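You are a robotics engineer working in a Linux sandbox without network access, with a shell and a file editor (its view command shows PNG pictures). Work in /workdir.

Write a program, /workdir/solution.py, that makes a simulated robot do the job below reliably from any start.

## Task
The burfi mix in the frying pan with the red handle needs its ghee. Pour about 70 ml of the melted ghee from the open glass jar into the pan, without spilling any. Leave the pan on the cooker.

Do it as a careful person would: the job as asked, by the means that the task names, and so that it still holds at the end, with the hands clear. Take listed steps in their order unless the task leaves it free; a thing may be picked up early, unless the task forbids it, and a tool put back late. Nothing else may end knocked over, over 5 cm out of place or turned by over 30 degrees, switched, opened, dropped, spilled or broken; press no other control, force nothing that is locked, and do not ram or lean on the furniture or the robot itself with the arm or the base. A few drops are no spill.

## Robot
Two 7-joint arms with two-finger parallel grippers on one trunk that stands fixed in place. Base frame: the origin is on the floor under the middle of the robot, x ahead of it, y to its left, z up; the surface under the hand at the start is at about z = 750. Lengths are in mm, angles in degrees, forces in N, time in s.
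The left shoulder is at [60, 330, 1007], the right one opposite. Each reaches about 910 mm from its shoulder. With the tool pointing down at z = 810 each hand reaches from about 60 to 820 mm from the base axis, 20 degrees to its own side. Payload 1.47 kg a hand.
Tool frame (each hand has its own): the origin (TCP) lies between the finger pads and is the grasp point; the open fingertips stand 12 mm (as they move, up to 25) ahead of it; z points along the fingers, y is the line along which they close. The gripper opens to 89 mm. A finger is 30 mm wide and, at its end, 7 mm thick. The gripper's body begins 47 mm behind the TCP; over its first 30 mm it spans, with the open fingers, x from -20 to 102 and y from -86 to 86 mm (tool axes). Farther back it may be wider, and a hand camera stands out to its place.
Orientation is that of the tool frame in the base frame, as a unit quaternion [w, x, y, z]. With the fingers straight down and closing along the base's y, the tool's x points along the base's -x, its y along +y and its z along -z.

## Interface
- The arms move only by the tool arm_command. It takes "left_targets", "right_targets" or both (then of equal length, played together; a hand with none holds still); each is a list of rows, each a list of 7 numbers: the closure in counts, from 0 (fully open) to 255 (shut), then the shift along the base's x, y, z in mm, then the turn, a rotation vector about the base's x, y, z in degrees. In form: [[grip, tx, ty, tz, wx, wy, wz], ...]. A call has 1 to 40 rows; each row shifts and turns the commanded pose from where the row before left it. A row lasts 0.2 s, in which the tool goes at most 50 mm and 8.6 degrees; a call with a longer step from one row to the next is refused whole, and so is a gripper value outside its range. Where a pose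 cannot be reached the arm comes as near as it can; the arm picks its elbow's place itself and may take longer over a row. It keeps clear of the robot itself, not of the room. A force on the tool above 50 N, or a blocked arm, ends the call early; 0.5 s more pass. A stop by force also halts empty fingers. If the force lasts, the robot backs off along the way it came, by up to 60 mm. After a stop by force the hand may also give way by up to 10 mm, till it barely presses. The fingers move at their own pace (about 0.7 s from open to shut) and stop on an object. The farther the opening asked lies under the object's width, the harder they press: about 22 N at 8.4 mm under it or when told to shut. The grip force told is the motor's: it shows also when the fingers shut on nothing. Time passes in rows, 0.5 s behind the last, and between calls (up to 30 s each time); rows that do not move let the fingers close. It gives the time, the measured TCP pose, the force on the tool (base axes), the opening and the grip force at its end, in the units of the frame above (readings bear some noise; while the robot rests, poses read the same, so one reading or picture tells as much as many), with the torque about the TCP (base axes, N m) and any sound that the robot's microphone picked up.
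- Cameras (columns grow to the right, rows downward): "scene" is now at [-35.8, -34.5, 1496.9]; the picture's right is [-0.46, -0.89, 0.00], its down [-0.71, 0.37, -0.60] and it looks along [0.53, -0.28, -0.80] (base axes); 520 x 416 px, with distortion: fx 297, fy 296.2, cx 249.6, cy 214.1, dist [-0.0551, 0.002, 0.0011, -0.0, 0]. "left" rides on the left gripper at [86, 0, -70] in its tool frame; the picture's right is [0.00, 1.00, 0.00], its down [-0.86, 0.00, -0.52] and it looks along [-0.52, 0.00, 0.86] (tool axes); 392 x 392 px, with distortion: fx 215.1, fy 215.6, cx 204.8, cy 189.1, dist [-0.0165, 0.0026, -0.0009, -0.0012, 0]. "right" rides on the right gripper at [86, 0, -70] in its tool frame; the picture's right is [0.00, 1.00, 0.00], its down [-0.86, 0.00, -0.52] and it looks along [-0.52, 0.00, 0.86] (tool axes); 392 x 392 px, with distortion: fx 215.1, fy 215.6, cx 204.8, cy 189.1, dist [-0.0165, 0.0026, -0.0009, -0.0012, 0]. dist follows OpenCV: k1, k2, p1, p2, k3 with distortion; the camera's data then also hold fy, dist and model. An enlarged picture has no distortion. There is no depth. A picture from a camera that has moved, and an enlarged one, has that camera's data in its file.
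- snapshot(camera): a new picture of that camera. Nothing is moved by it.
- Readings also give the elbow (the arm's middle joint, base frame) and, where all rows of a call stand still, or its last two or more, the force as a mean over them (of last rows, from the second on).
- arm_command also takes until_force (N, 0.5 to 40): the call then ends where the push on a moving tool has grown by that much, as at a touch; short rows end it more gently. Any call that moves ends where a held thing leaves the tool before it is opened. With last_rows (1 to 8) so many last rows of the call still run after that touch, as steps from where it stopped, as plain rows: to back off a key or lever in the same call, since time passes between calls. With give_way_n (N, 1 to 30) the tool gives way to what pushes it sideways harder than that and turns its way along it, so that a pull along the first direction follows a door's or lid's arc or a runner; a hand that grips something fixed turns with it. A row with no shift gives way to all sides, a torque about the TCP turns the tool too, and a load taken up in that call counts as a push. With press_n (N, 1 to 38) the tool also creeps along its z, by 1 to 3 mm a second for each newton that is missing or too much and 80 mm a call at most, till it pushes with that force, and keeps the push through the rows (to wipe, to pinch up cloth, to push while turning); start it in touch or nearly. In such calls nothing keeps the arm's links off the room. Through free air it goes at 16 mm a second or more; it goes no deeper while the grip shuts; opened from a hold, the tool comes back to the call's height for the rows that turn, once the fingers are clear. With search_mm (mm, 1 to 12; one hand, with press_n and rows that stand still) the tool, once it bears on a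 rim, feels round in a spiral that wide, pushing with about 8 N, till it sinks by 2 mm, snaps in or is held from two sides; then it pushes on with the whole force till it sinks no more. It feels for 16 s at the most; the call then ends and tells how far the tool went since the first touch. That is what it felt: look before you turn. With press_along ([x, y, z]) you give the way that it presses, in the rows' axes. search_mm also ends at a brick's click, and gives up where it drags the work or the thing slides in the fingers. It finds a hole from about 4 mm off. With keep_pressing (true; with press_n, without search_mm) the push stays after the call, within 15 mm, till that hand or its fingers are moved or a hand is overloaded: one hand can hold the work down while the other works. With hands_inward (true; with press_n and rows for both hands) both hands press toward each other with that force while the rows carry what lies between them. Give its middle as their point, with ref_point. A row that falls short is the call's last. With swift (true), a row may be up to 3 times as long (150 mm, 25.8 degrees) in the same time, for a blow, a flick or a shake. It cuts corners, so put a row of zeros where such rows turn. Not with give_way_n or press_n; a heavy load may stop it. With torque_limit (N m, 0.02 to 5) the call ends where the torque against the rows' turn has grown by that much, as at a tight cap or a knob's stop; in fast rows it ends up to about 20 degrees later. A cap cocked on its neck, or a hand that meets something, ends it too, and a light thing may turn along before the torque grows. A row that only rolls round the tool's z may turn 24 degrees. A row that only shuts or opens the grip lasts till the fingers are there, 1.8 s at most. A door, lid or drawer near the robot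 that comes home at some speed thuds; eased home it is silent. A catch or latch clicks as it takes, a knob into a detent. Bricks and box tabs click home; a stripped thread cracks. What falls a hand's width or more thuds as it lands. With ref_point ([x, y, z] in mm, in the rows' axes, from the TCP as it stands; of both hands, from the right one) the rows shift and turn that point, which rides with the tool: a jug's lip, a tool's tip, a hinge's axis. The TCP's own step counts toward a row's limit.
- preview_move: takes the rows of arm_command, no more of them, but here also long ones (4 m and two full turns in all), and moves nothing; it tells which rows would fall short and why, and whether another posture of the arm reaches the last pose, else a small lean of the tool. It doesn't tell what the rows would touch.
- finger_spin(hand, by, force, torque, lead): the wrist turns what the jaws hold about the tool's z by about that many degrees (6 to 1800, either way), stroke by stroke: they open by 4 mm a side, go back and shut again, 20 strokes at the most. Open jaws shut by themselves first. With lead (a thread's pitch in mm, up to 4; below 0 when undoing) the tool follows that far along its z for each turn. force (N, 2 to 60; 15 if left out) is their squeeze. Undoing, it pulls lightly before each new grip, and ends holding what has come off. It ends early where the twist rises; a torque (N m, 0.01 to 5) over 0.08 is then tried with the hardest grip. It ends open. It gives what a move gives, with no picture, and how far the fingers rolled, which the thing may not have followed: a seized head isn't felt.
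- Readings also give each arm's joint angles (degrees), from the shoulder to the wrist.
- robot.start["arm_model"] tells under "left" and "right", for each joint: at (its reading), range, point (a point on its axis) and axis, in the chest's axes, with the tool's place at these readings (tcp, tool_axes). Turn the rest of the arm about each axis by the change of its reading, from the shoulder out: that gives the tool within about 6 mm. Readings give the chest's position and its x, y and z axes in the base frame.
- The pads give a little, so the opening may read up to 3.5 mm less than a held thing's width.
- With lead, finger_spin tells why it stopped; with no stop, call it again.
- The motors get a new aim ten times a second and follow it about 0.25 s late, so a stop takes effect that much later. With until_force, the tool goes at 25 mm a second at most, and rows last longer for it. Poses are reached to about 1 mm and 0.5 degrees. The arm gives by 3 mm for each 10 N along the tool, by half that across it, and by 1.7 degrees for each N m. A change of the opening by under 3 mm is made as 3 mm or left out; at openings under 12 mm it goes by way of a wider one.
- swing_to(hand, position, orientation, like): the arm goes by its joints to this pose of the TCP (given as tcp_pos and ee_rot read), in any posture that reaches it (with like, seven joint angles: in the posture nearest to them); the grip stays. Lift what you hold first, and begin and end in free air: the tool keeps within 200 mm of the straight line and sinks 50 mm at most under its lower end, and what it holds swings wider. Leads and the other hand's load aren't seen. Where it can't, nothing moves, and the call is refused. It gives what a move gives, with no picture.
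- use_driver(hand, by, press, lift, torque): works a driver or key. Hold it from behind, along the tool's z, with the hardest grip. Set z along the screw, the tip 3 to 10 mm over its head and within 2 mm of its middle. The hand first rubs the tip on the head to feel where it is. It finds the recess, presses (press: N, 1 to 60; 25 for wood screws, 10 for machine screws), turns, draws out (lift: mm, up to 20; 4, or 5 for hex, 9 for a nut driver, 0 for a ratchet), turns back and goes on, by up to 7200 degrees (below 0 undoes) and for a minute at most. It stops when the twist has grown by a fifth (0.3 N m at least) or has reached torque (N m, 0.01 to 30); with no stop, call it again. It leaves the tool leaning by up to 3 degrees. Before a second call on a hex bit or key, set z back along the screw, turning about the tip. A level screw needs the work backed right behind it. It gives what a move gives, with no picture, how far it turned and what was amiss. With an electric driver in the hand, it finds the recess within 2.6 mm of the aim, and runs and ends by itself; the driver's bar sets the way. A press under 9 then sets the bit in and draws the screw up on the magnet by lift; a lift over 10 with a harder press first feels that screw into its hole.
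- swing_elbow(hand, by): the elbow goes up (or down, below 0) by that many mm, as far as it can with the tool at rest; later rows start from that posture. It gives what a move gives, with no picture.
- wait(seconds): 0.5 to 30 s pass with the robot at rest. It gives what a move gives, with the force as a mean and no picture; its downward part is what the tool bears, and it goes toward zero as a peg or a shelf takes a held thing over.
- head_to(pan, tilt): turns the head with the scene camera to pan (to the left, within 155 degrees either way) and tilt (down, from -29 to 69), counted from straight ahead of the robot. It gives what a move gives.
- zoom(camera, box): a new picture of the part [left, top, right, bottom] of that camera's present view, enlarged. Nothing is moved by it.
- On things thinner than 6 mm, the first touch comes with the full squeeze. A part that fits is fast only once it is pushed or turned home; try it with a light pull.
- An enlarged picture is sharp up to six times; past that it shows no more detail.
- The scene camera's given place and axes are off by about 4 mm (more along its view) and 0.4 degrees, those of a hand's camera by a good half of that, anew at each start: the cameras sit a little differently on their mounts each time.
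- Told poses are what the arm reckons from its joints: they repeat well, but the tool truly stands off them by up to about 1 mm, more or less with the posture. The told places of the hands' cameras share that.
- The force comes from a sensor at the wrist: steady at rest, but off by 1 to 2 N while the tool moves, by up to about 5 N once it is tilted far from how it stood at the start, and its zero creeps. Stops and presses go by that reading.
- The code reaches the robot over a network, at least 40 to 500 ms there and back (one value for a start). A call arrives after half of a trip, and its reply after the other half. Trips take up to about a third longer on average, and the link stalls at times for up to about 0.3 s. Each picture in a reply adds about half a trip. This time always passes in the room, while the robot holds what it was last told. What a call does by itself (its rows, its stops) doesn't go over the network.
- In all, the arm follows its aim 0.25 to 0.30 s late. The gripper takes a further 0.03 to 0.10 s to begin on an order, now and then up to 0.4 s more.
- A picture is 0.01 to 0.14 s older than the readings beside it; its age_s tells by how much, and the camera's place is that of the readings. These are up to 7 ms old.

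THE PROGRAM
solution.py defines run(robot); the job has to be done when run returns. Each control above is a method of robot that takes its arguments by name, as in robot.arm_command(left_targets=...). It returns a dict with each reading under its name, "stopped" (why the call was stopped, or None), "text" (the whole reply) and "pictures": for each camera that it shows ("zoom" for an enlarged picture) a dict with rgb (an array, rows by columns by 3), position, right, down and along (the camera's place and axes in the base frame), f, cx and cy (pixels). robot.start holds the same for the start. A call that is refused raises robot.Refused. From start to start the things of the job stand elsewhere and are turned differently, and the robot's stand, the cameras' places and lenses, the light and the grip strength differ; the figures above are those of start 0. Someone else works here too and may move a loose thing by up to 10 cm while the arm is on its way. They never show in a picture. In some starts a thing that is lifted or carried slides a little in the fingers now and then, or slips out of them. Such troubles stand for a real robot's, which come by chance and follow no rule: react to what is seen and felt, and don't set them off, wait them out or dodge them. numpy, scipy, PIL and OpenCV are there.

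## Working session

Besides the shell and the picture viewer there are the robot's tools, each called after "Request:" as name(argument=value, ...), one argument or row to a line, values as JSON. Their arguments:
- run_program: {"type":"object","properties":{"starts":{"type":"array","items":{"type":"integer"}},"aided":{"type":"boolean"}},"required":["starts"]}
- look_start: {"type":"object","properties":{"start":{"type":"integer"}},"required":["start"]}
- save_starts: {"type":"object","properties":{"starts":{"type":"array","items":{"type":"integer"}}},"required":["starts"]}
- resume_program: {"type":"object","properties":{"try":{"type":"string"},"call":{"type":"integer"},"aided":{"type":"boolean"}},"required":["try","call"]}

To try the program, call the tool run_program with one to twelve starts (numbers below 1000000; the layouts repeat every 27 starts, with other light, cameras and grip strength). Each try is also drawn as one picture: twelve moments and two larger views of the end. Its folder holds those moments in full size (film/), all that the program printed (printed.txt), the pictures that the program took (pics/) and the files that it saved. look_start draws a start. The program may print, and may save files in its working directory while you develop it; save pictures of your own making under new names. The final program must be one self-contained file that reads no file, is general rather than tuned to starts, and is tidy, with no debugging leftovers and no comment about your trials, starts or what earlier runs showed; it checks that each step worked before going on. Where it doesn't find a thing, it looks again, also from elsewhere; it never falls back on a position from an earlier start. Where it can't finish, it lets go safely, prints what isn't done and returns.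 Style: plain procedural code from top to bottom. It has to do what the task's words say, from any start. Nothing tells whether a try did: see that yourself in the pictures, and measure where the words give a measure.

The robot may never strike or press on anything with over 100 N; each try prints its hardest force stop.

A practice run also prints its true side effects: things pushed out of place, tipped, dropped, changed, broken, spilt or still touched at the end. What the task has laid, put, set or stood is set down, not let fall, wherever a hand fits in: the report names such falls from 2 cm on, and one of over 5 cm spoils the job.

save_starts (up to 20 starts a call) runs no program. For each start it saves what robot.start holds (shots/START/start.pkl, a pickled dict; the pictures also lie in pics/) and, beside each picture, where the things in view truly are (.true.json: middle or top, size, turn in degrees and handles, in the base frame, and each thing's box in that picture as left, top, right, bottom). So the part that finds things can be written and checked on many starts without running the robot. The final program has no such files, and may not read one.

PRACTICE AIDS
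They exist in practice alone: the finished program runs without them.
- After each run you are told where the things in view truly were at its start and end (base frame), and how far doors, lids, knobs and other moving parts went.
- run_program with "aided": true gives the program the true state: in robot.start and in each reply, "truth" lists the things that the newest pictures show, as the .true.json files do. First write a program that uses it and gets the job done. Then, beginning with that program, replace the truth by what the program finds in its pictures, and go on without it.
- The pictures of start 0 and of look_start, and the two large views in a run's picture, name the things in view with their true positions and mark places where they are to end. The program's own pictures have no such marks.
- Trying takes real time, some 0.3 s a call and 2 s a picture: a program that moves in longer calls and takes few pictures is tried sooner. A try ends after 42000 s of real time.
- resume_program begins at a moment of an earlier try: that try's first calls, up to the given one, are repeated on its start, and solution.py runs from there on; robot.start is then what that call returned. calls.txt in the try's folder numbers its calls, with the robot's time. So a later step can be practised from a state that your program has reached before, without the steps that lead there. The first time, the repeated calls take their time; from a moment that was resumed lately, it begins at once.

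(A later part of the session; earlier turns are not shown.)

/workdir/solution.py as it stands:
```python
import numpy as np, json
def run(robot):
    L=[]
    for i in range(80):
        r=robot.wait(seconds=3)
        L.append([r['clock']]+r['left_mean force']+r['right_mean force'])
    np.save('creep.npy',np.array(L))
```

View /workdir/pics/creep.png

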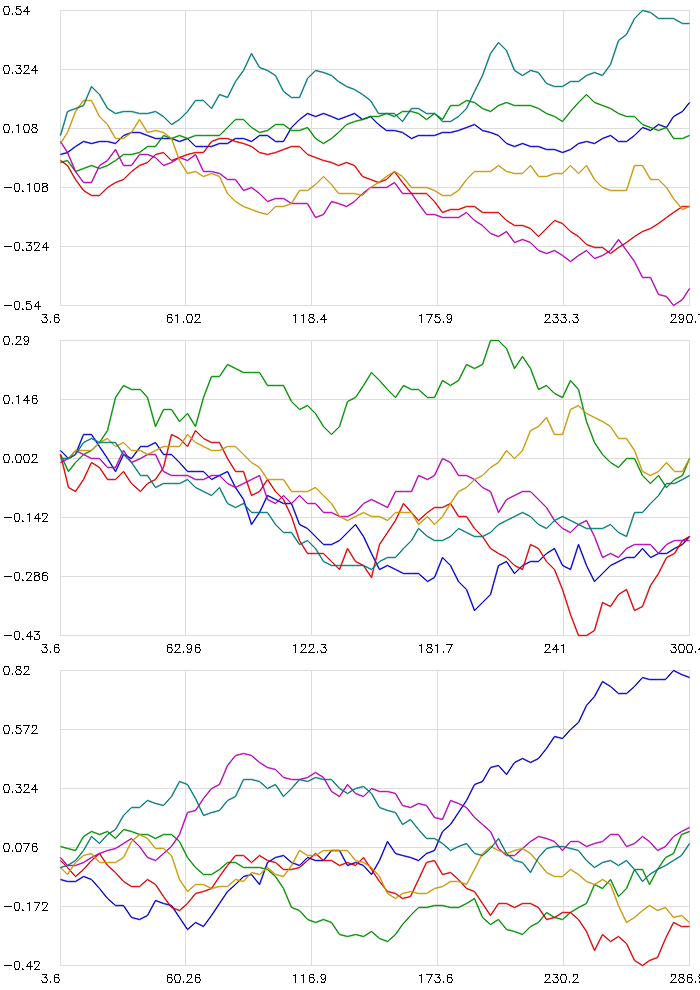

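```bash
cd /workdir; cat > kin.py <<'E'
import numpy as np, pickle
from scipy.spatial.transform import Rotation as Rot
from scipy.optimize import least_squares
S=pickle.load(open('shots/0/start.pkl','rb'))
def fk(side,q):
    m=S['arm_model'][side]
    R=np.eye(3);t=np.zeros(3);P=[]
    for i in range(7):
        p=np.array(m['point'][i]);a=np.array(m['axis'][i]);a=a/np.linalg.norm(a)
        P.append(R@p+t+[0,0,1007])
        Ri=Rot.from_rotvec(a*np.radians(q[i]-m['at'][i])).as_matrix()
        t=R@(p-Ri@p)+t;R=R@Ri
    return R@np.array(m['tcp'])+t+[0,0,1007],R@np.array(m['tool_axes']).T,np.array(P)
def ori(psi,phi):
    a,b=np.radians([psi,phi])
    z=np.array([np.cos(b)*np.cos(a),np.cos(b)*np.sin(a),-np.sin(b)]);x=np.array([np.sin(b)*np.cos(a),np.sin(b)*np.sin(a),np.cos(b)])
    return np.column_stack([x,np.cross(z,x),z])
def ik(side,p,R,q0,w=0.02):
    rg=np.array(S['arm_model'][side]['range'])
    def f(q):
        a,B,P=fk(side,q)
        return np.r_[a-p,Rot.from_matrix(B@R.T).as_rotvec()*300,w*(q-q0)]
    r=least_squares(f,np.clip(q0,rg[:,0]+1,rg[:,1]-1),bounds=(rg[:,0],rg[:,1]))
    return r.x,np.linalg.norm(r.fun[:6])
if __name__=='__main__':
    np.set_printoptions(precision=0,suppress=True,linewidth=200)
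    for side in ('left','right'):
        print(side,fk(side,np.zeros(7)))
    q0=np.array([50,-20,0,100,0,100,50.])
    for jar in [(238,-51),(290,-57),(253,164),(330,60),(436,84),(413,207)]:
        for psi in (-30,0,30,60):
            for phi in (30,45):
                q,e=ik('right',np.array([*jar,805]),ori(psi,phi),q0)
                P=fk('right',q)[2]
                print(jar,psi,phi,q,round(e),'elbow',P[3],'wrist',P[5])
E
python3 kin.py
```

```text
left (array([ -41.,  330., 1889.]), array([[-1., -0., -0.],
       [ 0., -1., -0.],
       [-0., -0.,  1.]]), array([[  60.,  330., 1007.],
       [  60.,  330., 1007.],
       [  60.,  330., 1300.],
       [ 112.,  330., 1300.],
       [  35.,  330., 1642.],
       [  35.,  330., 1642.],
       [ -41.,  330., 1739.]]))
right (array([ -41., -330., 1889.]), array([[-1., -0., -0.],
       [ 0., -1., -0.],
       [-0., -0.,  1.]]), array([[  60., -330., 1007.],
       [  60., -330., 1007.],
       [  60., -330., 1300.],
       [ 112., -330., 1300.],
       [  35., -330., 1643.],
       [  35., -330., 1643.],
       [ -41., -330., 1739.]]))
(238, -51) -30 30 [ -8. -78. 106. 142.  29.  55.  94.] 0 elbow [-220. -240. 1053.] wrist [ 17. -11. 933.]
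(238, -51) -30 45 [-10. -63. 100. 148.  30.  47.  89.] 0 elbow [-193. -234. 1132.] wrist [ 48. -29. 979.]
(238, -51) 0 30 [ 71.   5.  19. 158. -81.  63. 160.] 0 elbow [  69. -252. 1294.] wrist [ 60. -76. 991.]
(238, -51) 0 45 [ 63.  -5.  15. 160. -76.  44. 145.] 0 elbow [  59. -301. 1303.] wrist [ 108.  -95. 1024.]
(238, -51) 30 30 [  70.   -7.    9.  172. -123.   50.  166.] 0 elbow [  58. -312. 1304.] wrist [  94. -155.  992.]
(238, -51) 30 45 [  74.  -13.  -10.  168. -120.   29.  148.] 0 elbow [  64. -347. 1304.] wrist [ 147. -151. 1025.]
(238, -51) 60 30 [-10.  74.  50. 177.  -6. -95. -66.] 1 elbow [ 354. -342. 1055.] wrist [  64. -215.  902.]
(238, -51) 60 45 [ 88.  19. -37. 181. -14. -63.  10.] 0 elbow [  95. -195. 1270.] wrist [ 136. -254.  926.]
(290, -57) -30 30 [-16. -78. 107. 144.  30.  47.  90.] 0 elbow [-204. -201. 1054.] wrist [ 67. -16. 928.]
(290, -57) -30 45 [ 65.   7.   7. 145. -57.  57. 147.] 0 elbow [  92. -247. 1291.] wrist [ 157.  -28. 1025.]
(290, -57) 0 30 [-10. -63. 109. 166.   7.   5.  98.] 0 elbow [-197. -236. 1125.] wrist [  81. -132.  937.]
(290, -57) 0 45 [ 59.  -3.   8. 159. -86.  40. 144.] 0 elbow [  72. -296. 1302.] wrist [ 159. -102. 1023.]
(290, -57) 30 30 [  62.   -5.    2.  170. -140.   48.  169.] 0 elbow [  71. -305. 1303.] wrist [ 145. -158.  993.]
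(290, -57) 30 45 [  69.   -9.  -17.  163. -135.   25.  152.] 0 elbow [  76. -330. 1304.] wrist [ 198. -151. 1027.]
(290, -57) 60 30 [ 41.  41.  -5. 172. -21. -92.  -9.] 0 elbow [ 238. -180. 1193.] wrist [ 154. -268.  864.]
(290, -57) 60 45 [ 42.  15.  -6. 176. -22. -56.  -4.] 0 elbow [ 157. -250. 1277.] wrist [ 172. -252.  926.]
(253, 164) -30 30 [ 96.  47.  -9.  89. -44.  83. 139.] 0 elbow [  43.  -81. 1169.] wrist [ 68. 213. 978.]
(253, 164) -30 45 [ 89.  38.  -6.  97. -39.  71. 136.] 0 elbow [  68. -108. 1205.] wrist [ 109.  186. 1018.]
(253, 164) 0 30 [ 84.  32.   6. 115. -76.  67. 144.] 0 elbow [  77. -131. 1228.] wrist [ 70. 119. 982.]
(253, 164) 0 45 [ 79.  26.   5. 118. -65.  53. 132.] 0 elbow [  90. -156. 1246.] wrist [ 115.  108. 1016.]
(253, 164) 30 30 [  62.   23.   21.  133. -113.   53.  149.] 0 elbow [ 119. -181. 1258.] wrist [116.  40. 985.]
(253, 164) 30 45 [ 60.  20.  16. 130. -98.  35. 132.] 0 elbow [ 121. -197. 1266.] wrist [ 161.   46. 1015.]
(253, 164) 60 30 [ 86.  38. -11. 145.  13. -61.   8.] 0 elbow [  85. -111. 1207.] wrist [137. -59. 863.]
(253, 164) 60 45 [ 88.  26. -14. 145.  11. -34.   6.] 0 elbow [  79. -158. 1249.] wrist [146. -37. 926.]
(330, 60) -30 30 [ 81.  32.  -3. 114. -57.  73. 146.] 0 elbow [  94. -132. 1227.] wrist [151. 115. 983.]
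(330, 60) -30 45 [ 75.  25.  -2. 120. -51.  61. 139.] 0 elbow [ 107. -167. 1252.] wrist [ 189.   84. 1020.]
(330, 60) 0 30 [ 66.  20.  10. 135. -91.  60. 151.] 0 elbow [ 113. -189. 1264.] wrist [150.  23. 986.]
(330, 60) 0 45 [ 62.  15.   7. 135. -80.  44. 137.] 0 elbow [ 114. -216. 1277.] wrist [ 195.    8. 1019.]
(330, 60) 30 30 [  46.   13.   19.  147. -133.   47.  159.] 0 elbow [ 125. -237. 1282.] wrist [189. -52. 990.]
(330, 60) 30 45 [  41.   11.   17.  141. -121.   26.  142.] 0 elbow [ 128. -251. 1286.] wrist [ 239.  -47. 1022.]
(330, 60) 60 30 [ 57.  36.  -6. 155. -10. -71.   2.] 0 elbow [ 183. -154. 1213.] wrist [ 207. -159.  863.]
(330, 60) 60 45 [ 56.  21.  -6. 156. -12. -42.   4.] 0 elbow [ 149. -208. 1263.] wrist [ 220. -140.  926.]
(436, 84) -30 30 [ 76.  40. -10. 102. -60.  67. 137.] 0 elbow [ 124. -111. 1198.] wrist [249. 132. 977.]
(436, 84) -30 45 [ 71.  34. -11. 106. -50.  55. 128.] 0 elbow [ 135. -137. 1221.] wrist [ 283.  103. 1012.]
(436, 84) 0 30 [ 57.  28.   6. 123. -99.  53. 145.] 0 elbow [ 155. -174. 1242.] wrist [254.  41. 983.]
(436, 84) 0 45 [ 56.  24.   1. 122. -83.  37. 128.] 0 elbow [ 154. -190. 1253.] wrist [ 295.   24. 1013.]
(436, 84) 30 30 [ 85.  43. -26. 138.  26. -49.  17.] 0 elbow [ 102.  -99. 1190.] wrist [231. -60. 866.]
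(436, 84) 30 45 [  21.   24.   27.  125. -123.   23.  129.] 0 elbow [ 203. -250. 1255.] wrist [ 344.  -37. 1014.]
(436, 84) 60 30 [ 41.  39.  -3. 138. -24. -58.   4.] 0 elbow [ 233. -184. 1201.] wrist [ 314. -136.  863.]
(436, 84) 60 45 [ 39.  29.  -1. 137. -31. -32.  11.] 0 elbow [ 206. -215. 1239.] wrist [ 335. -120.  927.]
(413, 207) -30 30 [ 86.  61. -19.  68. -42.  76. 123.] 0 elbow [  98.  -52. 1105.] wrist [214. 248. 965.]
(413, 207) -30 45 [ 81.  53. -16.  74. -35.  67. 118.] 0 elbow [ 117.  -71. 1142.] wrist [ 250.  223. 1005.]
(413, 207) 0 30 [ 74.  42.  -3.  99. -82.  54. 134.] 0 elbow [ 129. -106. 1191.] wrist [225. 152. 974.]
(413, 207) 0 45 [ 73.  39.  -9.  99. -62.  41. 116.] 0 elbow [ 131. -118. 1204.] wrist [ 262.  139. 1003.]
(413, 207) 30 30 [  44.   35.   21.  113. -127.   42.  140.] 0 elbow [ 199. -172. 1218.] wrist [278.  73. 979.]
(413, 207) 30 45 [  48.   34.   11.  108. -100.   24.  117.] 0 elbow [ 189. -170. 1222.] wrist [ 317.   73. 1004.]
(413, 207) 60 30 [ 61.  45.  -8. 123. -10. -48.   9.] 0 elbow [ 186. -122. 1179.] wrist [298. -16. 863.]
(413, 207) 60 45 [ 58.  36.  -6. 121. -20. -23.  16.] 0 elbow [ 179. -151. 1213.] wrist [318.   1. 928.]
```

```bash
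cd /workdir; cat > lib.py <<'E'
import numpy as np, json, cv2
from scipy.spatial.transform import Rotation as Rot
np.set_printoptions(precision=2,suppress=True,linewidth=200)
def ori(psi,phi):
    a,b=np.radians([psi,phi])
    z=np.array([np.cos(b)*np.cos(a),np.cos(b)*np.sin(a),-np.sin(b)]);x=np.array([np.sin(b)*np.cos(a),np.sin(b)*np.sin(a),np.cos(b)])
    return np.column_stack([x,np.cross(z,x),z])
def quat(R): return [float(v) for v in Rot.from_matrix(R).as_quat(scalar_first=True)]
def pose(r,h): return np.array(r[h+'_tcp_pos']),Rot.from_quat(r[h+'_ee_rot'],scalar_first=True).as_matrix()
def brief(r,h='right'):
    print(r['clock'],r['stopped'],r[h+'_tcp_pos'],r[h+'_ee_rot'],'F',r[h+'_contact_force'],r.get(h+'_mean force'),'T',r[h+'_wrist_torque'],'open',r[h+'_opening'],r[h+'_grasp_force'],'q',r[h+'_joint angles'])
def rows(p0,R0,p1,R1,g,step=25,turn=5):
    w=Rot.from_matrix(R1@R0.T).as_rotvec(degrees=True);d=np.asarray(p1)-p0
    n=max(1,int(np.ceil(max(np.linalg.norm(d)/step,np.linalg.norm(w)/turn))))
    return [[g]+[float(v) for v in np.r_[d,w]/n]]*n
def move(robot,r,h,p,R,g,step=25,turn=5,**kw):
    p0,R0=pose(r,h);rw=rows(p0,R0,p,R,g,step,turn)
    for i in range(0,len(rw),40):
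        r=robot.arm_command(**{h+'_targets':rw[i:i+40]},**kw)
        if r['stopped']: break
    brief(r,h)
    return r
def proj(p,X):
    d=np.asarray(X,float)-p['position']
    x=d@p['right']/(d@p['along']);y=d@p['down']/(d@p['along'])
    if 'dist' in p:
        k1,k2,p1,p2,k3=p['dist'];r2=x*x+y*y;k=1+k1*r2+k2*r2*r2+k3*r2**3
        x,y=x*k+2*p1*x*y+p2*(r2+2*x*x),y*k+p1*(r2+2*y*y)+2*p2*x*y
    return np.stack([p['cx']+p['f']*x,p['cy']+p.get('fy',p['f'])*y],-1)
def zoom_at(robot,cam,X,half):
    p=robot.snapshot(camera=cam)['pictures'][cam]
    u,v=proj(p,X);h=half*p['f']/np.linalg.norm(np.array(X)-p['position'])
    H,W=p['rgb'].shape[:2]
    return robot.zoom(camera=cam,box=[int(max(0,u-h*W/H)),int(max(0,v-h)),int(min(W,u+h*W/H)),int(min(H,v+h))])['pictures']['zoom']
def truth(r,name): return [t for t in r['truth'] if t['name']==name][0]
E
cat > t1.py <<'E'
def run(robot):
    r=robot.start
    J=np.array(truth(r,'ghee jar')['centre'])
    r=move(robot,r,'left',[330,480,1150],pose(r,'left')[1],0,step=45)
    r=robot.swing_to(hand='right',position=[350,-100,1080],orientation=quat(ori(-30,70)),like=[60,0,0,120,-25,90,130]);brief(r)
    for psi,phi,dist in [(-30,59,130),(-30,35,130),(-30,15,130),(-30,0,140),(-45,-10,140)]:
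        R=ori(psi,phi)
        along=R@np.array([-.516,0,.857])
        cam=J+[0,0,10]-along*(dist+70)
        p=cam-R@np.array([86,0,-70])
        print('goal',p)
        r=move(robot,r,'right',p,R,0,step=40,turn=8)
        zoom_at(robot,'right',J,70)
E
cat lib.py t1.py > solution.py
```

```text
(no output)
```

Request:
run_program(
  starts=[9],
  aided=true,
)

```text
start 9: the program ran to its end; ended at 20 s after 17 calls; force stops 0; side effects: none; picture: runs/005_start9/film.png
truly, at the start (base frame, mm): ghee jar middle [433.0, 68.0, 799.0], turned -137.0 degrees; frying pan middle [587.0, -215.0, 854.0], turned 117.0 degrees; heat key middle [365.0, -302.0, 811.0], slid to -0.0 (shut 0.0, open 0.0); power key middle [365.0, -325.0, 811.0], slid to -0.0 (shut 0.0, open 0.0); plus key middle [365.0, -98.0, 811.0], slid to -0.0 (shut 0.0, open 0.0); minus key middle [365.0, -75.0, 811.0], slid to -0.0 (shut 0.0, open 0.0); induction cooker middle [532.0, -200.0, 781.0], turned 90.0 degrees; ghee jar lid middle [320.0, 160.0, 757.0], turned 90.0 degrees
truly, at the end (base frame, mm): ghee jar middle [433.0, 68.0, 799.0], turned -137.0 degrees; frying pan middle [587.0, -215.0, 854.0], turned 117.0 degrees; ghee jar lid middle [320.0, 160.0, 757.0], turned 90.0 degrees; mixer jar lid middle [328.0, 275.0, 769.0], turned 90.0 degrees; wooden paddle middle [432.0, 262.0, 755.0], turned 90.0 degrees; minus key middle [365.0, -75.0, 811.0], slid to -0.0 (shut 0.0, open 0.0); plus key middle [365.0, -98.0, 811.0], slid to -0.0 (shut 0.0, open 0.0); speed knob middle [334.0, 377.0, 800.0], turned to 0.0 degrees (shut 0.0, open 120.0); burfi portion middle [518.0, 299.0, 771.0]; white plate middle [599.0, 105.0, 760.0], turned 90.0 degrees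; wooden board middle [575.0, 325.0, 756.0], turned 93.0 degrees; burfi portion middle [573.0, 357.0, 772.0]; mixer grinder middle [384.0, 463.0, 816.0], turned -30.0 degrees; burfi portion middle [628.0, 308.0, 771.0]; induction cooker middle [532.0, -200.0, 781.0], turned 90.0 degrees; burfi ball middle [733.0, 261.0, 769.0], turned 160.0 degrees
truly, parts that move: heat key slides from 0 (shut) to 0 (open) mm: -0 at the start, -0 to -0 on the way, -0 at the end; power key slides from 0 (shut) to 0 (open) mm: -0 at the start, -0 to -0 on the way, -0 at the end; plus key slides from 0 (shut) to 0 (open) mm: -0 at the start, -0 to -0 on the way, -0 at the end; minus key slides from 0 (shut) to 0 (open) mm: -0 at the start, -0 to -0 on the way, -0 at the end; speed knob turns from 0 (shut) to 120 (open) degrees: 0 at the start, 0 to 0 on the way, 0 at the end
2.5 None [329.6, 479.3, 1148.8] [0.0, 0.002, 1.0, -0.002] F [0.1, -0.4, 0.3] None T [0.04, 0.02, 0.0] open 88.9 0.0 q [55.3, -55.7, -40.2, 111.2, -35.1, 112.6, -165.5]
8.0 None [350.2, -100.5, 1079.9] [0.043, 0.951, -0.255, 0.169] F [0.6, 0.2, -0.4] None T [-0.04, 0.05, -0.01] open 88.9 0.1 q [91.7, -31.0, -30.8, 124.3, -35.3, 85.7, 98.5]
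goal [400.54  86.74 904.78]
10.3 None [400.9, 86.6, 904.5] [0.07, 0.931, -0.249, 0.256] F [0.9, -0.4, 0.0] None T [0.02, 0.1, 0.01] open 88.9 0.2 q [93.6, 20.9, -35.5, 109.4, -23.0, 55.7, 103.3]
goal [369.61 104.6  881.25]
13.4 None [370.1, 104.3, 881.5] [0.119, 0.855, -0.23, 0.448] F [0.6, -0.4, -0.1] None T [-0.01, 0.02, 0.04] open 88.9 0.0 q [105.8, 33.9, -37.6, 105.9, -38.2, 64.8, 123.6]
goal [352.03 114.75 851.86]
15.3 None [352.6, 114.4, 852.2] [0.158, 0.765, -0.208, 0.589] F [1.0, -1.5, -0.6] None T [-0.04, -0.05, 0.16] open 88.9 0.0 q [110.8, 50.6, -37.6, 97.9, -42.2, 75.4, 132.5]
goal [337.76 122.98 831.36]
17.1 None [337.6, 123.0, 831.6] [0.183, 0.687, -0.182, 0.68] F [1.2, -2.3, -1.1] None T [-0.13, -0.14, 0.25] open 88.9 0.0 q [112.7, 64.1, -37.3, 89.3, -43.7, 84.7, 135.2]
goal [353.68 147.32 811.92]
19.5 None [336.6, 123.4, 831.6] [0.182, 0.688, -0.181, 0.679] F [0.8, -2.0, -0.7] None T [-0.11, -0.11, 0.26] open 88.9 0.0 q [112.8, 64.1, -37.3, 89.3, -43.6, 84.7, 135.2]
```

```bash
cd /workdir; cat > mont.py <<'E'
import sys
from PIL import Image, ImageDraw
out,cols,size=sys.argv[1],int(sys.argv[2]),int(sys.argv[3]);fs=sys.argv[4:]
rows=(len(fs)+cols-1)//cols
im=Image.new('RGB',(size*cols,size*rows))
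for i,f in enumerate(fs):
    a=Image.open(f).convert('RGB');k=size/max(a.size);a=a.resize((int(a.width*k),int(a.height*k)),Image.LANCZOS)
    ImageDraw.Draw(a).text((3,3),f.replace('runs/','').replace('/pics',''),fill=(255,0,255))
    im.paste(a,(size*(i%cols),size*(i//cols)))
im.save(out)
E
ls runs/005_start9/pics; cat runs/005_start9/pics/005_zoom.json; python3 mont.py pics/a.png 3 520 runs/005_start9/pics/*zoom.png runs/005_start9/pics/013_right.png
```

```text
000_left.json
000_left.png
000_right.json
000_right.png
000_scene.json
000_scene.png
005_right.json
005_right.png
006_zoom.json
006_zoom.png
009_right.json
009_right.png
010_zoom.json
010_zoom.png
012_right.json
012_right.png
013_zoom.json
013_zoom.png
015_right.json
015_right.png
016_zoom.json
016_zoom.png
019_right.json
019_right.png
020_zoom.json
020_zoom.pngcat: runs/005_start9/pics/005_zoom.json: No such file or directory
Traceback (most recent call last):
  File "/workdir/mont.py", line 7, in <module>
    a=Image.open(f).convert('RGB');k=size/max(a.size);a=a.resize((int(a.width*k),int(a.height*k)),Image.LANCZOS)
      ~~~~~~~~~~^^^
FileNotFoundError: [Errno 2] No such file or directory: 'runs/005_start9/pics/013_right.png'
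```

View /workdir/pics/a.png

```text
The path /workdir/pics/a.png does not exist. Please provide a valid path.
```

```bash
cd /workdir; cat runs/005_start9/pics/006_zoom.json; python3 mont.py pics/a.png 3 520 runs/005_start9/pics/*zoom.png runs/005_start9/pics/012_right.png
```

```text
{"position": [434.6, 67.7, 1007.5], "right": [-0.5013, -0.8653, 0.0052], "down": [-0.8653, 0.5013, 0.0048], "along": [-0.0067, -0.0021, -1.0], "f": 583.3, "cx": 197.7, "cy": 196.0, "age_s": 0.111}
```

View /workdir/pics/a.png

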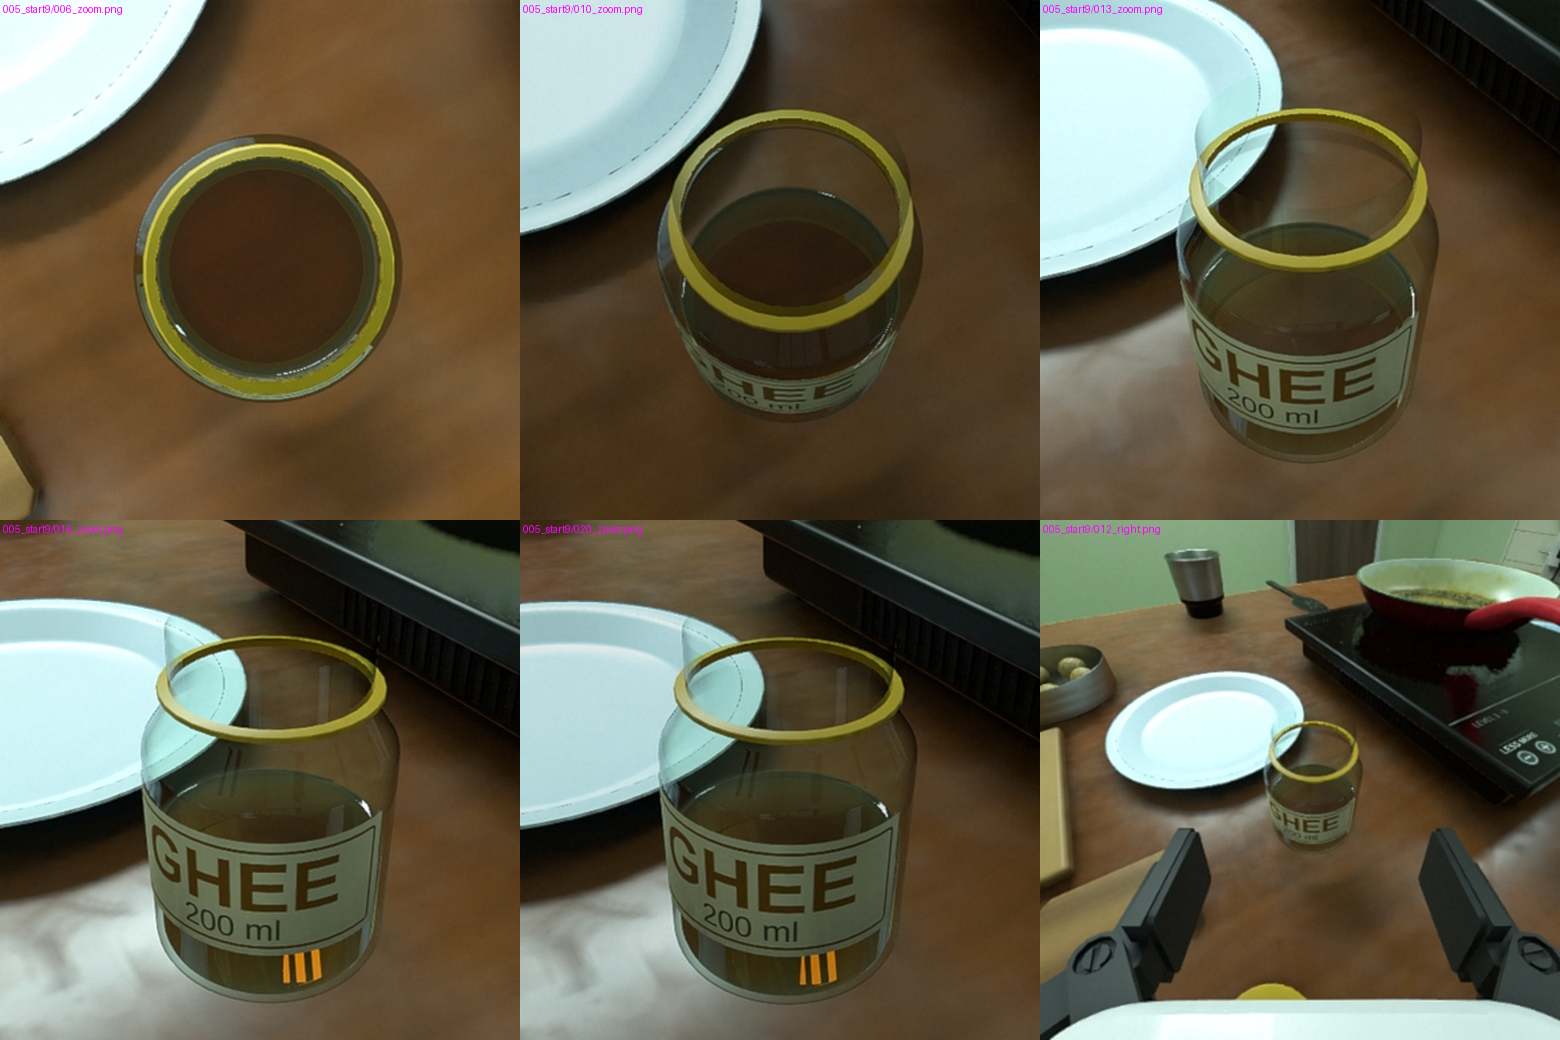

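```bash
cd /workdir; cat > data.py <<'E'
from lib import *
import pickle, glob
from PIL import Image
from scipy.ndimage import map_coordinates, gaussian_filter
def loadpic(f):
    p=json.load(open(f[:-4]+'.json'))
    for k in ('position','right','down','along','dist'):
        if k in p: p[k]=np.array(p[k],float)
    p['rgb']=np.array(Image.open(f).convert('RGB'));return p
def shot(i):
    s=pickle.load(open(f'shots/{i}/start.pkl','rb'));T={}
    for c in ['scene','left','right']:
        for t in json.load(open(f'shots/{i}/pics/000_{c}.true.json'))['things']: T.setdefault(t['name'],t)
    return s,T
def circ(c,r,n=72):
    a=np.linspace(0,2*np.pi,n,endpoint=False)
    return np.asarray(c,float)+r*np.stack([np.cos(a),np.sin(a),0*a],1)
E
cat > fitpan.py <<'E'
from data import *
from scipy.optimize import minimize
D=[]
for i in range(40):
    s,T=shot(i);t=T['frying pan']
    for c in ('scene','right'):
        p=s['pictures'][c];g=gaussian_filter(p['rgb'][...,1].astype(float),0.8)
        D.append((p,g,np.array(t['centre']),t['yaw'],np.array(t['handles'][0])))
def cost(x):
    S=0
    for p,g,c,yaw,h in D:
        u=(h-c)[:2];u/=np.linalg.norm(u);v=np.array([-u[1],u[0]])
        C=np.r_[c[:2]+x[0]*u+x[1]*v,x[2]]
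        a=proj(p,circ(C,x[3]-2.5));b=proj(p,circ(C,x[3]+2.5))
        S+=np.mean(np.clip(map_coordinates(g,a.T[::-1],order=1)-map_coordinates(g,b.T[::-1],order=1),-50,60))
    return -S/len(D)
for x0 in ([-60,0,875,105],[-70,0,865,110]):
    r=minimize(cost,x0,method='Nelder-Mead',options=dict(initial_simplex=np.vstack([x0,x0+6*np.eye(4)]),xatol=.1));print(r.x,r.fun)
x=r.x
for i in range(27):
    s,T=shot(i);t=T['frying pan'];c=np.array(t['centre']);h=np.array(t['handles'][0]);u=(h-c)[:2];u/=np.linalg.norm(u);v=np.array([-u[1],u[0]])
    C=c[:2]+x[0]*u+x[1]*v
    print(i,C.round(),np.degrees(np.arctan2(*(h[:2]-C)[::-1])).round(),np.linalg.norm(h[:2]-C).round(),'jar',T['ghee jar']['centre'][:2])
E
python3 fitpan.py
```

```text
[-56.59   8.38 857.72 110.12] -5.635008463882977
[-68.75  10.5  857.91 102.23] -5.89163324392934
0 [ 545. -248.] 33.0 230.0 jar [290.0, -57.0]
1 [ 566. -140.] -72.0 230.0 jar [357.0, 80.0]
2 [ 534. -159.] -27.0 231.0 jar [310.0, 24.0]
3 [ 505. -228.] 38.0 231.0 jar [326.0, 23.0]
4 [ 503. -199.] 6.0 231.0 jar [333.0, 65.0]
5 [ 529. -137.] -126.0 231.0 jar [340.0, 105.0]
6 [ 521. -186.] 48.0 231.0 jar [368.0, 133.0]
7 [ 590. -153.] 177.0 231.0 jar [257.0, 103.0]
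8 [ 473. -170.] 33.0 231.0 jar [361.0, 71.0]
9 [ 645. -253.] 153.0 230.0 jar [433.0, 68.0]
10 [556. -57.] -64.0 231.0 jar [308.0, 76.0]
11 [ 368. -100.] 27.0 231.0 jar [253.0, 164.0]
12 [ 568. -229.] 79.0 230.0 jar [436.0, 84.0]
13 [ 576. -146.] -100.0 230.0 jar [389.0, 37.0]
14 [ 608. -172.] 150.0 230.0 jar [360.0, 164.0]
15 [ 472. -146.] -9.0 231.0 jar [377.0, 65.0]
16 [562. -71.] -110.0 230.0 jar [238.0, -51.0]
17 [ 483. -184.] 118.0 230.0 jar [243.0, 121.0]
18 [ 609. -115.] -139.0 231.0 jar [348.0, 137.0]
19 [ 535. -154.] 60.0 230.0 jar [367.0, 164.0]
20 [ 555. -154.] -140.0 230.0 jar [318.0, 68.0]
21 [ 543. -222.] 104.0 231.0 jar [263.0, 113.0]
22 [535. -90.] -151.0 231.0 jar [326.0, 105.0]
23 [ 562. -105.] -134.0 231.0 jar [413.0, 207.0]
24 [ 629. -185.] -127.0 231.0 jar [312.0, 28.0]
25 [ 707. -139.] -161.0 231.0 jar [338.0, 76.0]
26 [ 469. -163.] -29.0 230.0 jar [419.0, 68.0]
```

```bash
cd /workdir; cat > fitpan2.py <<'E'
from data import *
from scipy.optimize import minimize, differential_evolution
fs=['runs/005_start9/pics/'+n+'.png' for n in ('000_scene','000_right','009_right','012_right','015_right')]
D=[(p,gaussian_filter(p['rgb'][...,1].astype(float),0.6)) for p in map(loadpic,fs)]
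def cost(x):
    S=0
    for p,g in D:
        a=proj(p,circ(x[:3],x[3],120));t=np.roll(a,-1,0)-np.roll(a,1,0);n=np.stack([t[:,1],-t[:,0]],1);n/=np.linalg.norm(n,axis=1)[:,None]
        n*=np.sign(((a-a.mean(0))*n).sum(1))[:,None]
        ok=(a>3).all(1)&(a<388).all(1)
        S+=np.mean(ok*np.clip(map_coordinates(g,(a-n*1.2).T[::-1],order=1)-map_coordinates(g,(a+n*1.2).T[::-1],order=1),-50,60))
    return -S/len(D)
r=differential_evolution(cost,[(600,680),(-290,-210),(845,890),(95,130)],seed=1,tol=1e-3);print(r.x,r.fun)
x=r.x;ims=[]
for p,g in D[:4]:
    a=proj(p,circ(x[:3],x[3],120));c=a.mean(0).astype(int);im=cv2.resize(p['rgb'][...,::-1],None,fx=3,fy=3,interpolation=cv2.INTER_CUBIC)
    for q in a: cv2.circle(im,tuple(((q+.5)*3).astype(int)),1,(255,0,255),-1)
    im=cv2.copyMakeBorder(im,300,300,300,300,0);ims.append(im[c[1]*3+100:c[1]*3+500,c[0]*3+50:c[0]*3+550])
cv2.imwrite('pics/a.png',np.vstack([np.hstack(ims[:2]),np.hstack(ims[2:])]))
E
python3 fitpan2.py
```

```text
[ 617.73 -263.13  853.87  130.  ] -26.81975894455336Traceback (most recent call last):
  File "/workdir/fitpan2.py", line 19, in <module>
    cv2.imwrite('pics/a.png',np.vstack([np.hstack(ims[:2]),np.hstack(ims[2:])]))
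                                                           ~~~~~~~~~^^^^^^^^^
    return _nx.concatenate(arrs, 1, dtype=dtype, casting=casting)
           ~~~~~~~~~~~~~~~^^^^^^^^^^^^^^^^^^^^^^^^^^^^^^^^^^^^^^^
ValueError: all the input array dimensions except for the concatenation axis must match exactly, but along dimension 0, the array at index 0 has size 0 and the array at index 1 has size 400
```

View /workdir/pics/a.png

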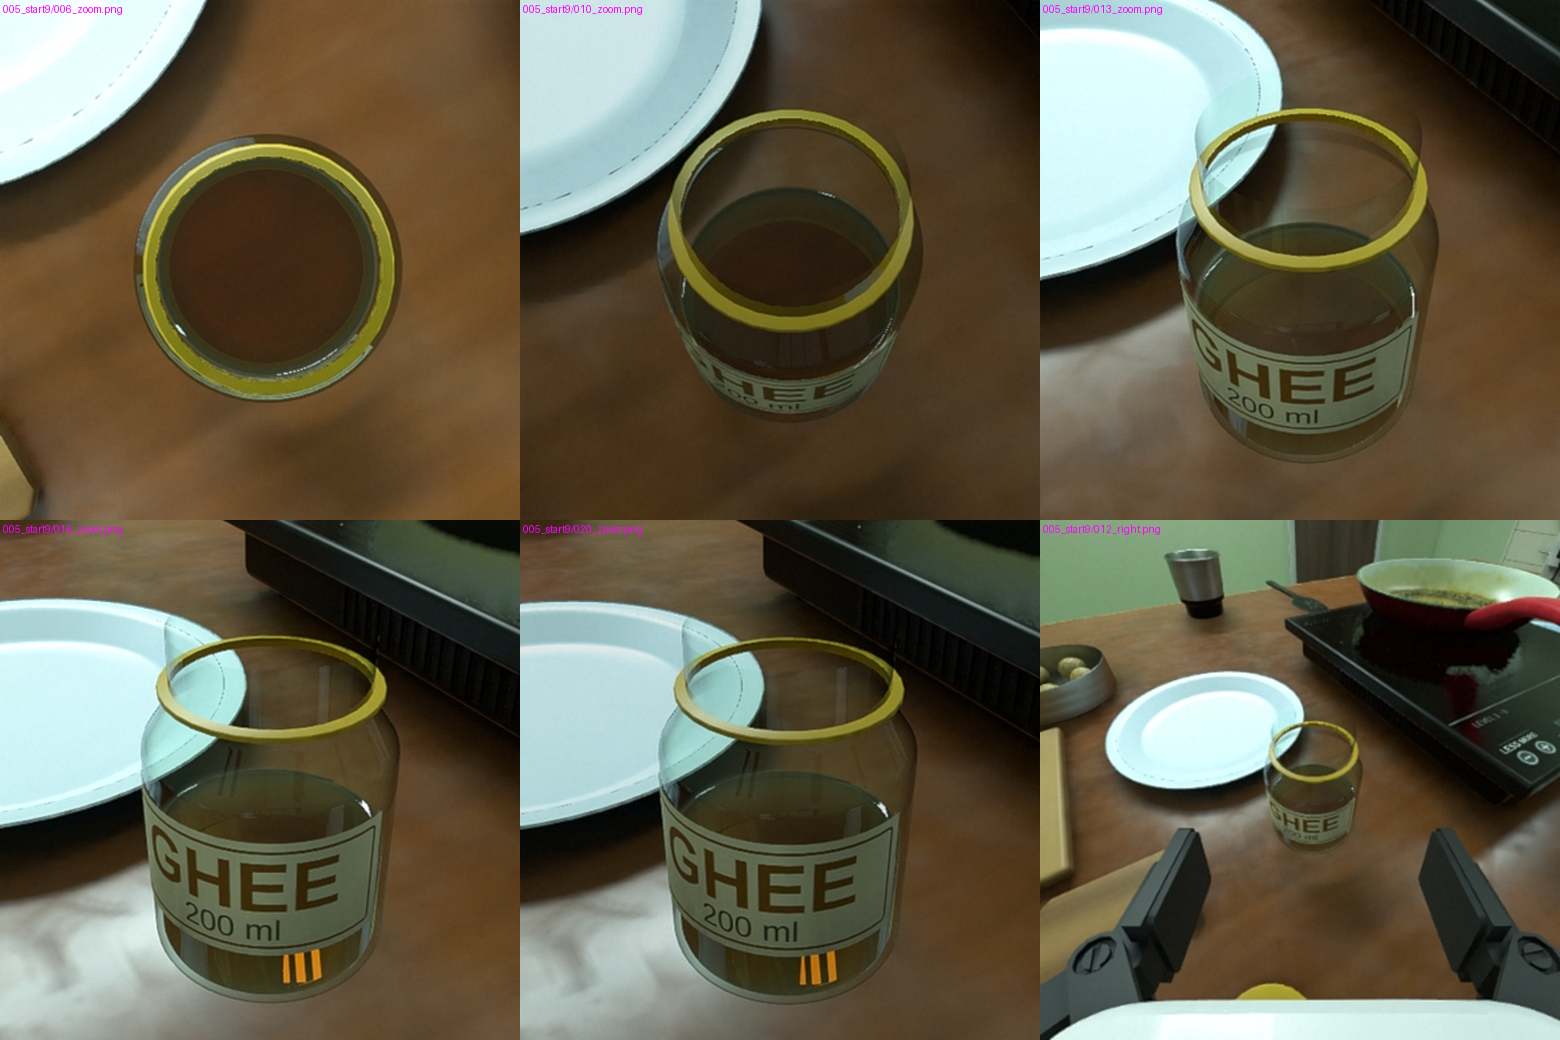

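```bash
cd /workdir; sed -i "s/\[(600,680),(-290,-210),(845,890),(95,130)\]/[(580,680),(-290,-210),(845,890),(110,145)]/; s/for p,g in D\[:4\]/for p,g in [D[i] for i in (0,1,3,4)]/" fitpan2.py; python3 fitpan2.py;  sed -i 's/(\[-60,0,875,105\],\[-70,0,865,110\])/([-45,20,858,130],[-50,25,865,133])/' fitpan.py; python3 fitpan.py
```

```text
[ 617.93 -261.95  854.3   132.35] -28.96119914098518
[-41.43  27.64 858.04 130.69] -28.356861037425652
[-41.42  27.64 858.07 130.71] -28.35685051163089
0 [ 557. -218.] 27.0 205.0 jar [290.0, -57.0]
1 [ 591. -159.] -77.0 205.0 jar [357.0, 80.0]
2 [ 566. -155.] -32.0 205.0 jar [310.0, 24.0]
3 [ 515. -197.] 33.0 205.0 jar [326.0, 23.0]
4 [ 528. -178.] 1.0 205.0 jar [333.0, 65.0]
5 [ 528. -170.] -131.0 205.0 jar [340.0, 105.0]
6 [ 525. -154.] 43.0 205.0 jar [368.0, 133.0]
7 [ 562. -170.] 172.0 205.0 jar [257.0, 103.0]
8 [ 485. -141.] 28.0 205.0 jar [361.0, 71.0]
9 [ 613. -257.] 148.0 204.0 jar [433.0, 68.0]
10 [585. -72.] -69.0 205.0 jar [308.0, 76.0]
11 [383. -72.] 22.0 205.0 jar [253.0, 164.0]
12 [ 555. -200.] 74.0 204.0 jar [436.0, 84.0]
13 [ 589. -176.] -106.0 205.0 jar [389.0, 37.0]
14 [ 576. -175.] 145.0 204.0 jar [360.0, 164.0]
15 [ 501. -132.] -14.0 205.0 jar [377.0, 65.0]
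16 [ 571. -103.] -115.0 205.0 jar [238.0, -51.0]
17 [ 454. -169.] 113.0 205.0 jar [243.0, 121.0]
18 [ 601. -146.] -144.0 205.0 jar [348.0, 137.0]
19 [ 532. -122.] 55.0 205.0 jar [367.0, 164.0]
20 [ 546. -185.] -145.0 205.0 jar [318.0, 68.0]
21 [ 519. -201.] 99.0 205.0 jar [263.0, 113.0]
22 [ 521. -119.] -156.0 205.0 jar [326.0, 105.0]
23 [ 557. -137.] -139.0 205.0 jar [413.0, 207.0]
24 [ 627. -218.] -132.0 205.0 jar [312.0, 28.0]
25 [ 688. -165.] -166.0 205.0 jar [338.0, 76.0]
26 [ 501. -160.] -34.0 205.0 jar [419.0, 68.0]
```

View /workdir/pics/a.png

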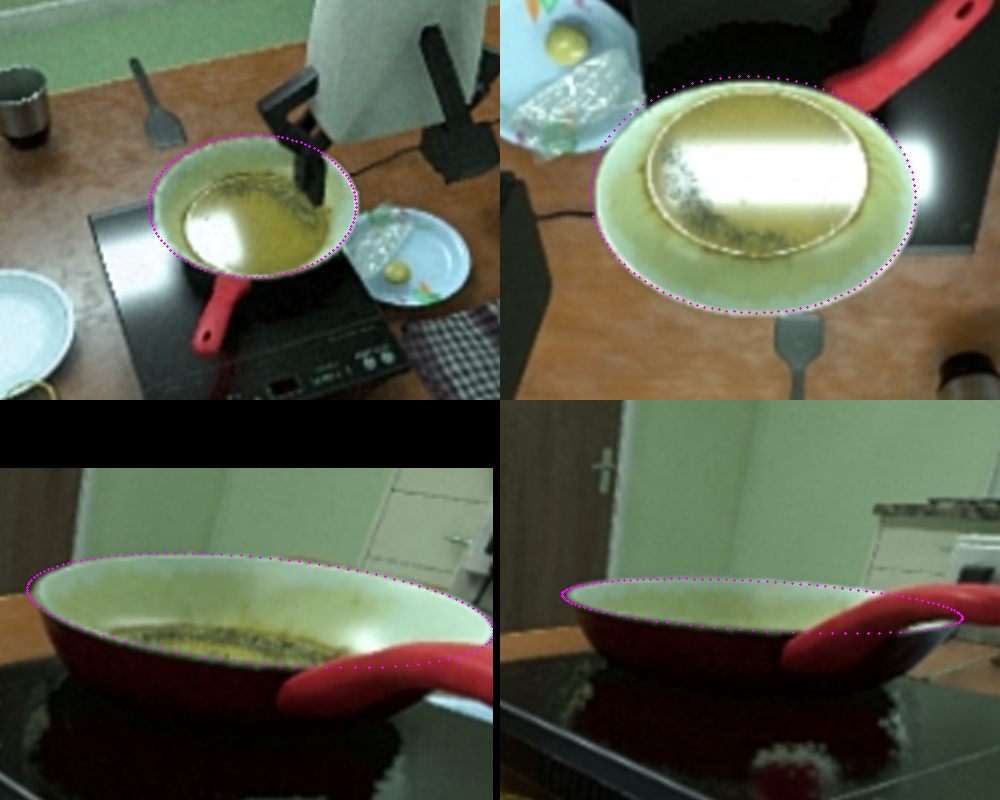

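```bash
cd /workdir; cat >> lib.py <<'E'
def pan_true(r):
    t=truth(r,'frying pan');c=np.array(t['centre']);u=(np.array(t['handles'][0])-c)[:2];u/=np.linalg.norm(u)
    return c[:2]-41.4*u+27.6*np.array([-u[1],u[0]])
E
cat > t2.py <<'E'
def run(robot):
    r=robot.start
    J=np.array(truth(r,'ghee jar')['centre']);P=pan_true(r)
    psi,phi=-30,35
    r=move(robot,r,'left',[330,480,1150],pose(r,'left')[1],0,step=45)
    R=ori(psi,phi);G=np.array([J[0],J[1],800])-4*R[:,2]
    r=robot.swing_to(hand='right',position=[350,-100,1050],orientation=quat(ori(-30,50)),like=[65,10,0,130,-50,65,140]);brief(r)
    r=move(robot,r,'right',G-90*R[:,2]+[0,0,20],R,0,step=40)
    zoom_at(robot,'right',J+[0,0,15],60)
    r=move(robot,r,'right',G-70*R[:,2],R,0)
    r=move(robot,r,'right',G,R,0,step=15)
    r=robot.wait(seconds=1.5);brief(r)
    r=robot.arm_command(right_targets=[[255,0,0,0,0,0,0]]*2);brief(r)
    zoom_at(robot,'right',J+[0,0,35],42)
    r=move(robot,r,'right',G+[0,0,15],R,255,step=5)
    r=robot.wait(seconds=1.5);brief(r)
    r=move(robot,r,'right',G+[0,0,150],R,255,step=15)
    fw=np.array([np.cos(np.radians(psi)),np.sin(np.radians(psi)),0])
    lipT=R.T@(np.array([J[0],J[1],848])+26*fw-G)
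    ringT=R.T@(np.array([J[0],J[1],835])-G)
    def at(tilt):
        Rt=ori(psi,phi+tilt);t=np.radians(tilt)
        lip=np.r_[P,max(905,875+98*np.cos(t)+9*np.sin(t))]
        return lip-Rt@lipT,Rt
    r=move(robot,r,'right',*at(0),255,step=15)
    r=robot.swing_to(hand='left',position=[float(P[0]+70),float(P[1]+260),940],orientation=quat(ori(-110,10)));brief(r,'left')
    def look():
        p,Rt=pose(r,'right')
        zoom_at(robot,'right',p+Rt@ringT,45)
        zoom_at(robot,'left',p+[0,0,-20],100)
    r=robot.wait(seconds=1.5);brief(r)
    look()
    for t in (20,40,55,62,66,70,73,76,79,82):
        r=move(robot,r,'right',*at(t),255,step=10,turn=2)
        print('tilt',t)
        look()
        for k in range(3):
            r=robot.wait(seconds=1);print('   ',r['clock'],r['right_mean force'])
    for t in (60,30,0):
        r=move(robot,r,'right',*at(t),255,step=15,turn=4)
    r=robot.wait(seconds=1.5);brief(r)
    look()
    r=move(robot,r,'right',G+[0,0,170],R,255,step=15)
    r=move(robot,r,'right',G+[0,0,10],R,255,step=15)
    r=robot.wait(seconds=1.5);brief(r)
    r=move(robot,r,'right',G+[0,0,-5],R,255,step=2,until_force=3)
    r=robot.arm_command(right_targets=[[0,0,0,0,0,0,0]]*2);brief(r)
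    r=robot.wait(seconds=1.5);brief(r)
    r=move(robot,r,'right',G-70*R[:,2],R,0,step=15)
    r=move(robot,r,'right',G-90*R[:,2]+[0,0,20],R,0)
    zoom_at(robot,'right',J+[0,0,15],60)
E
cat lib.py t2.py > solution.py
```

```text
(no output)
```

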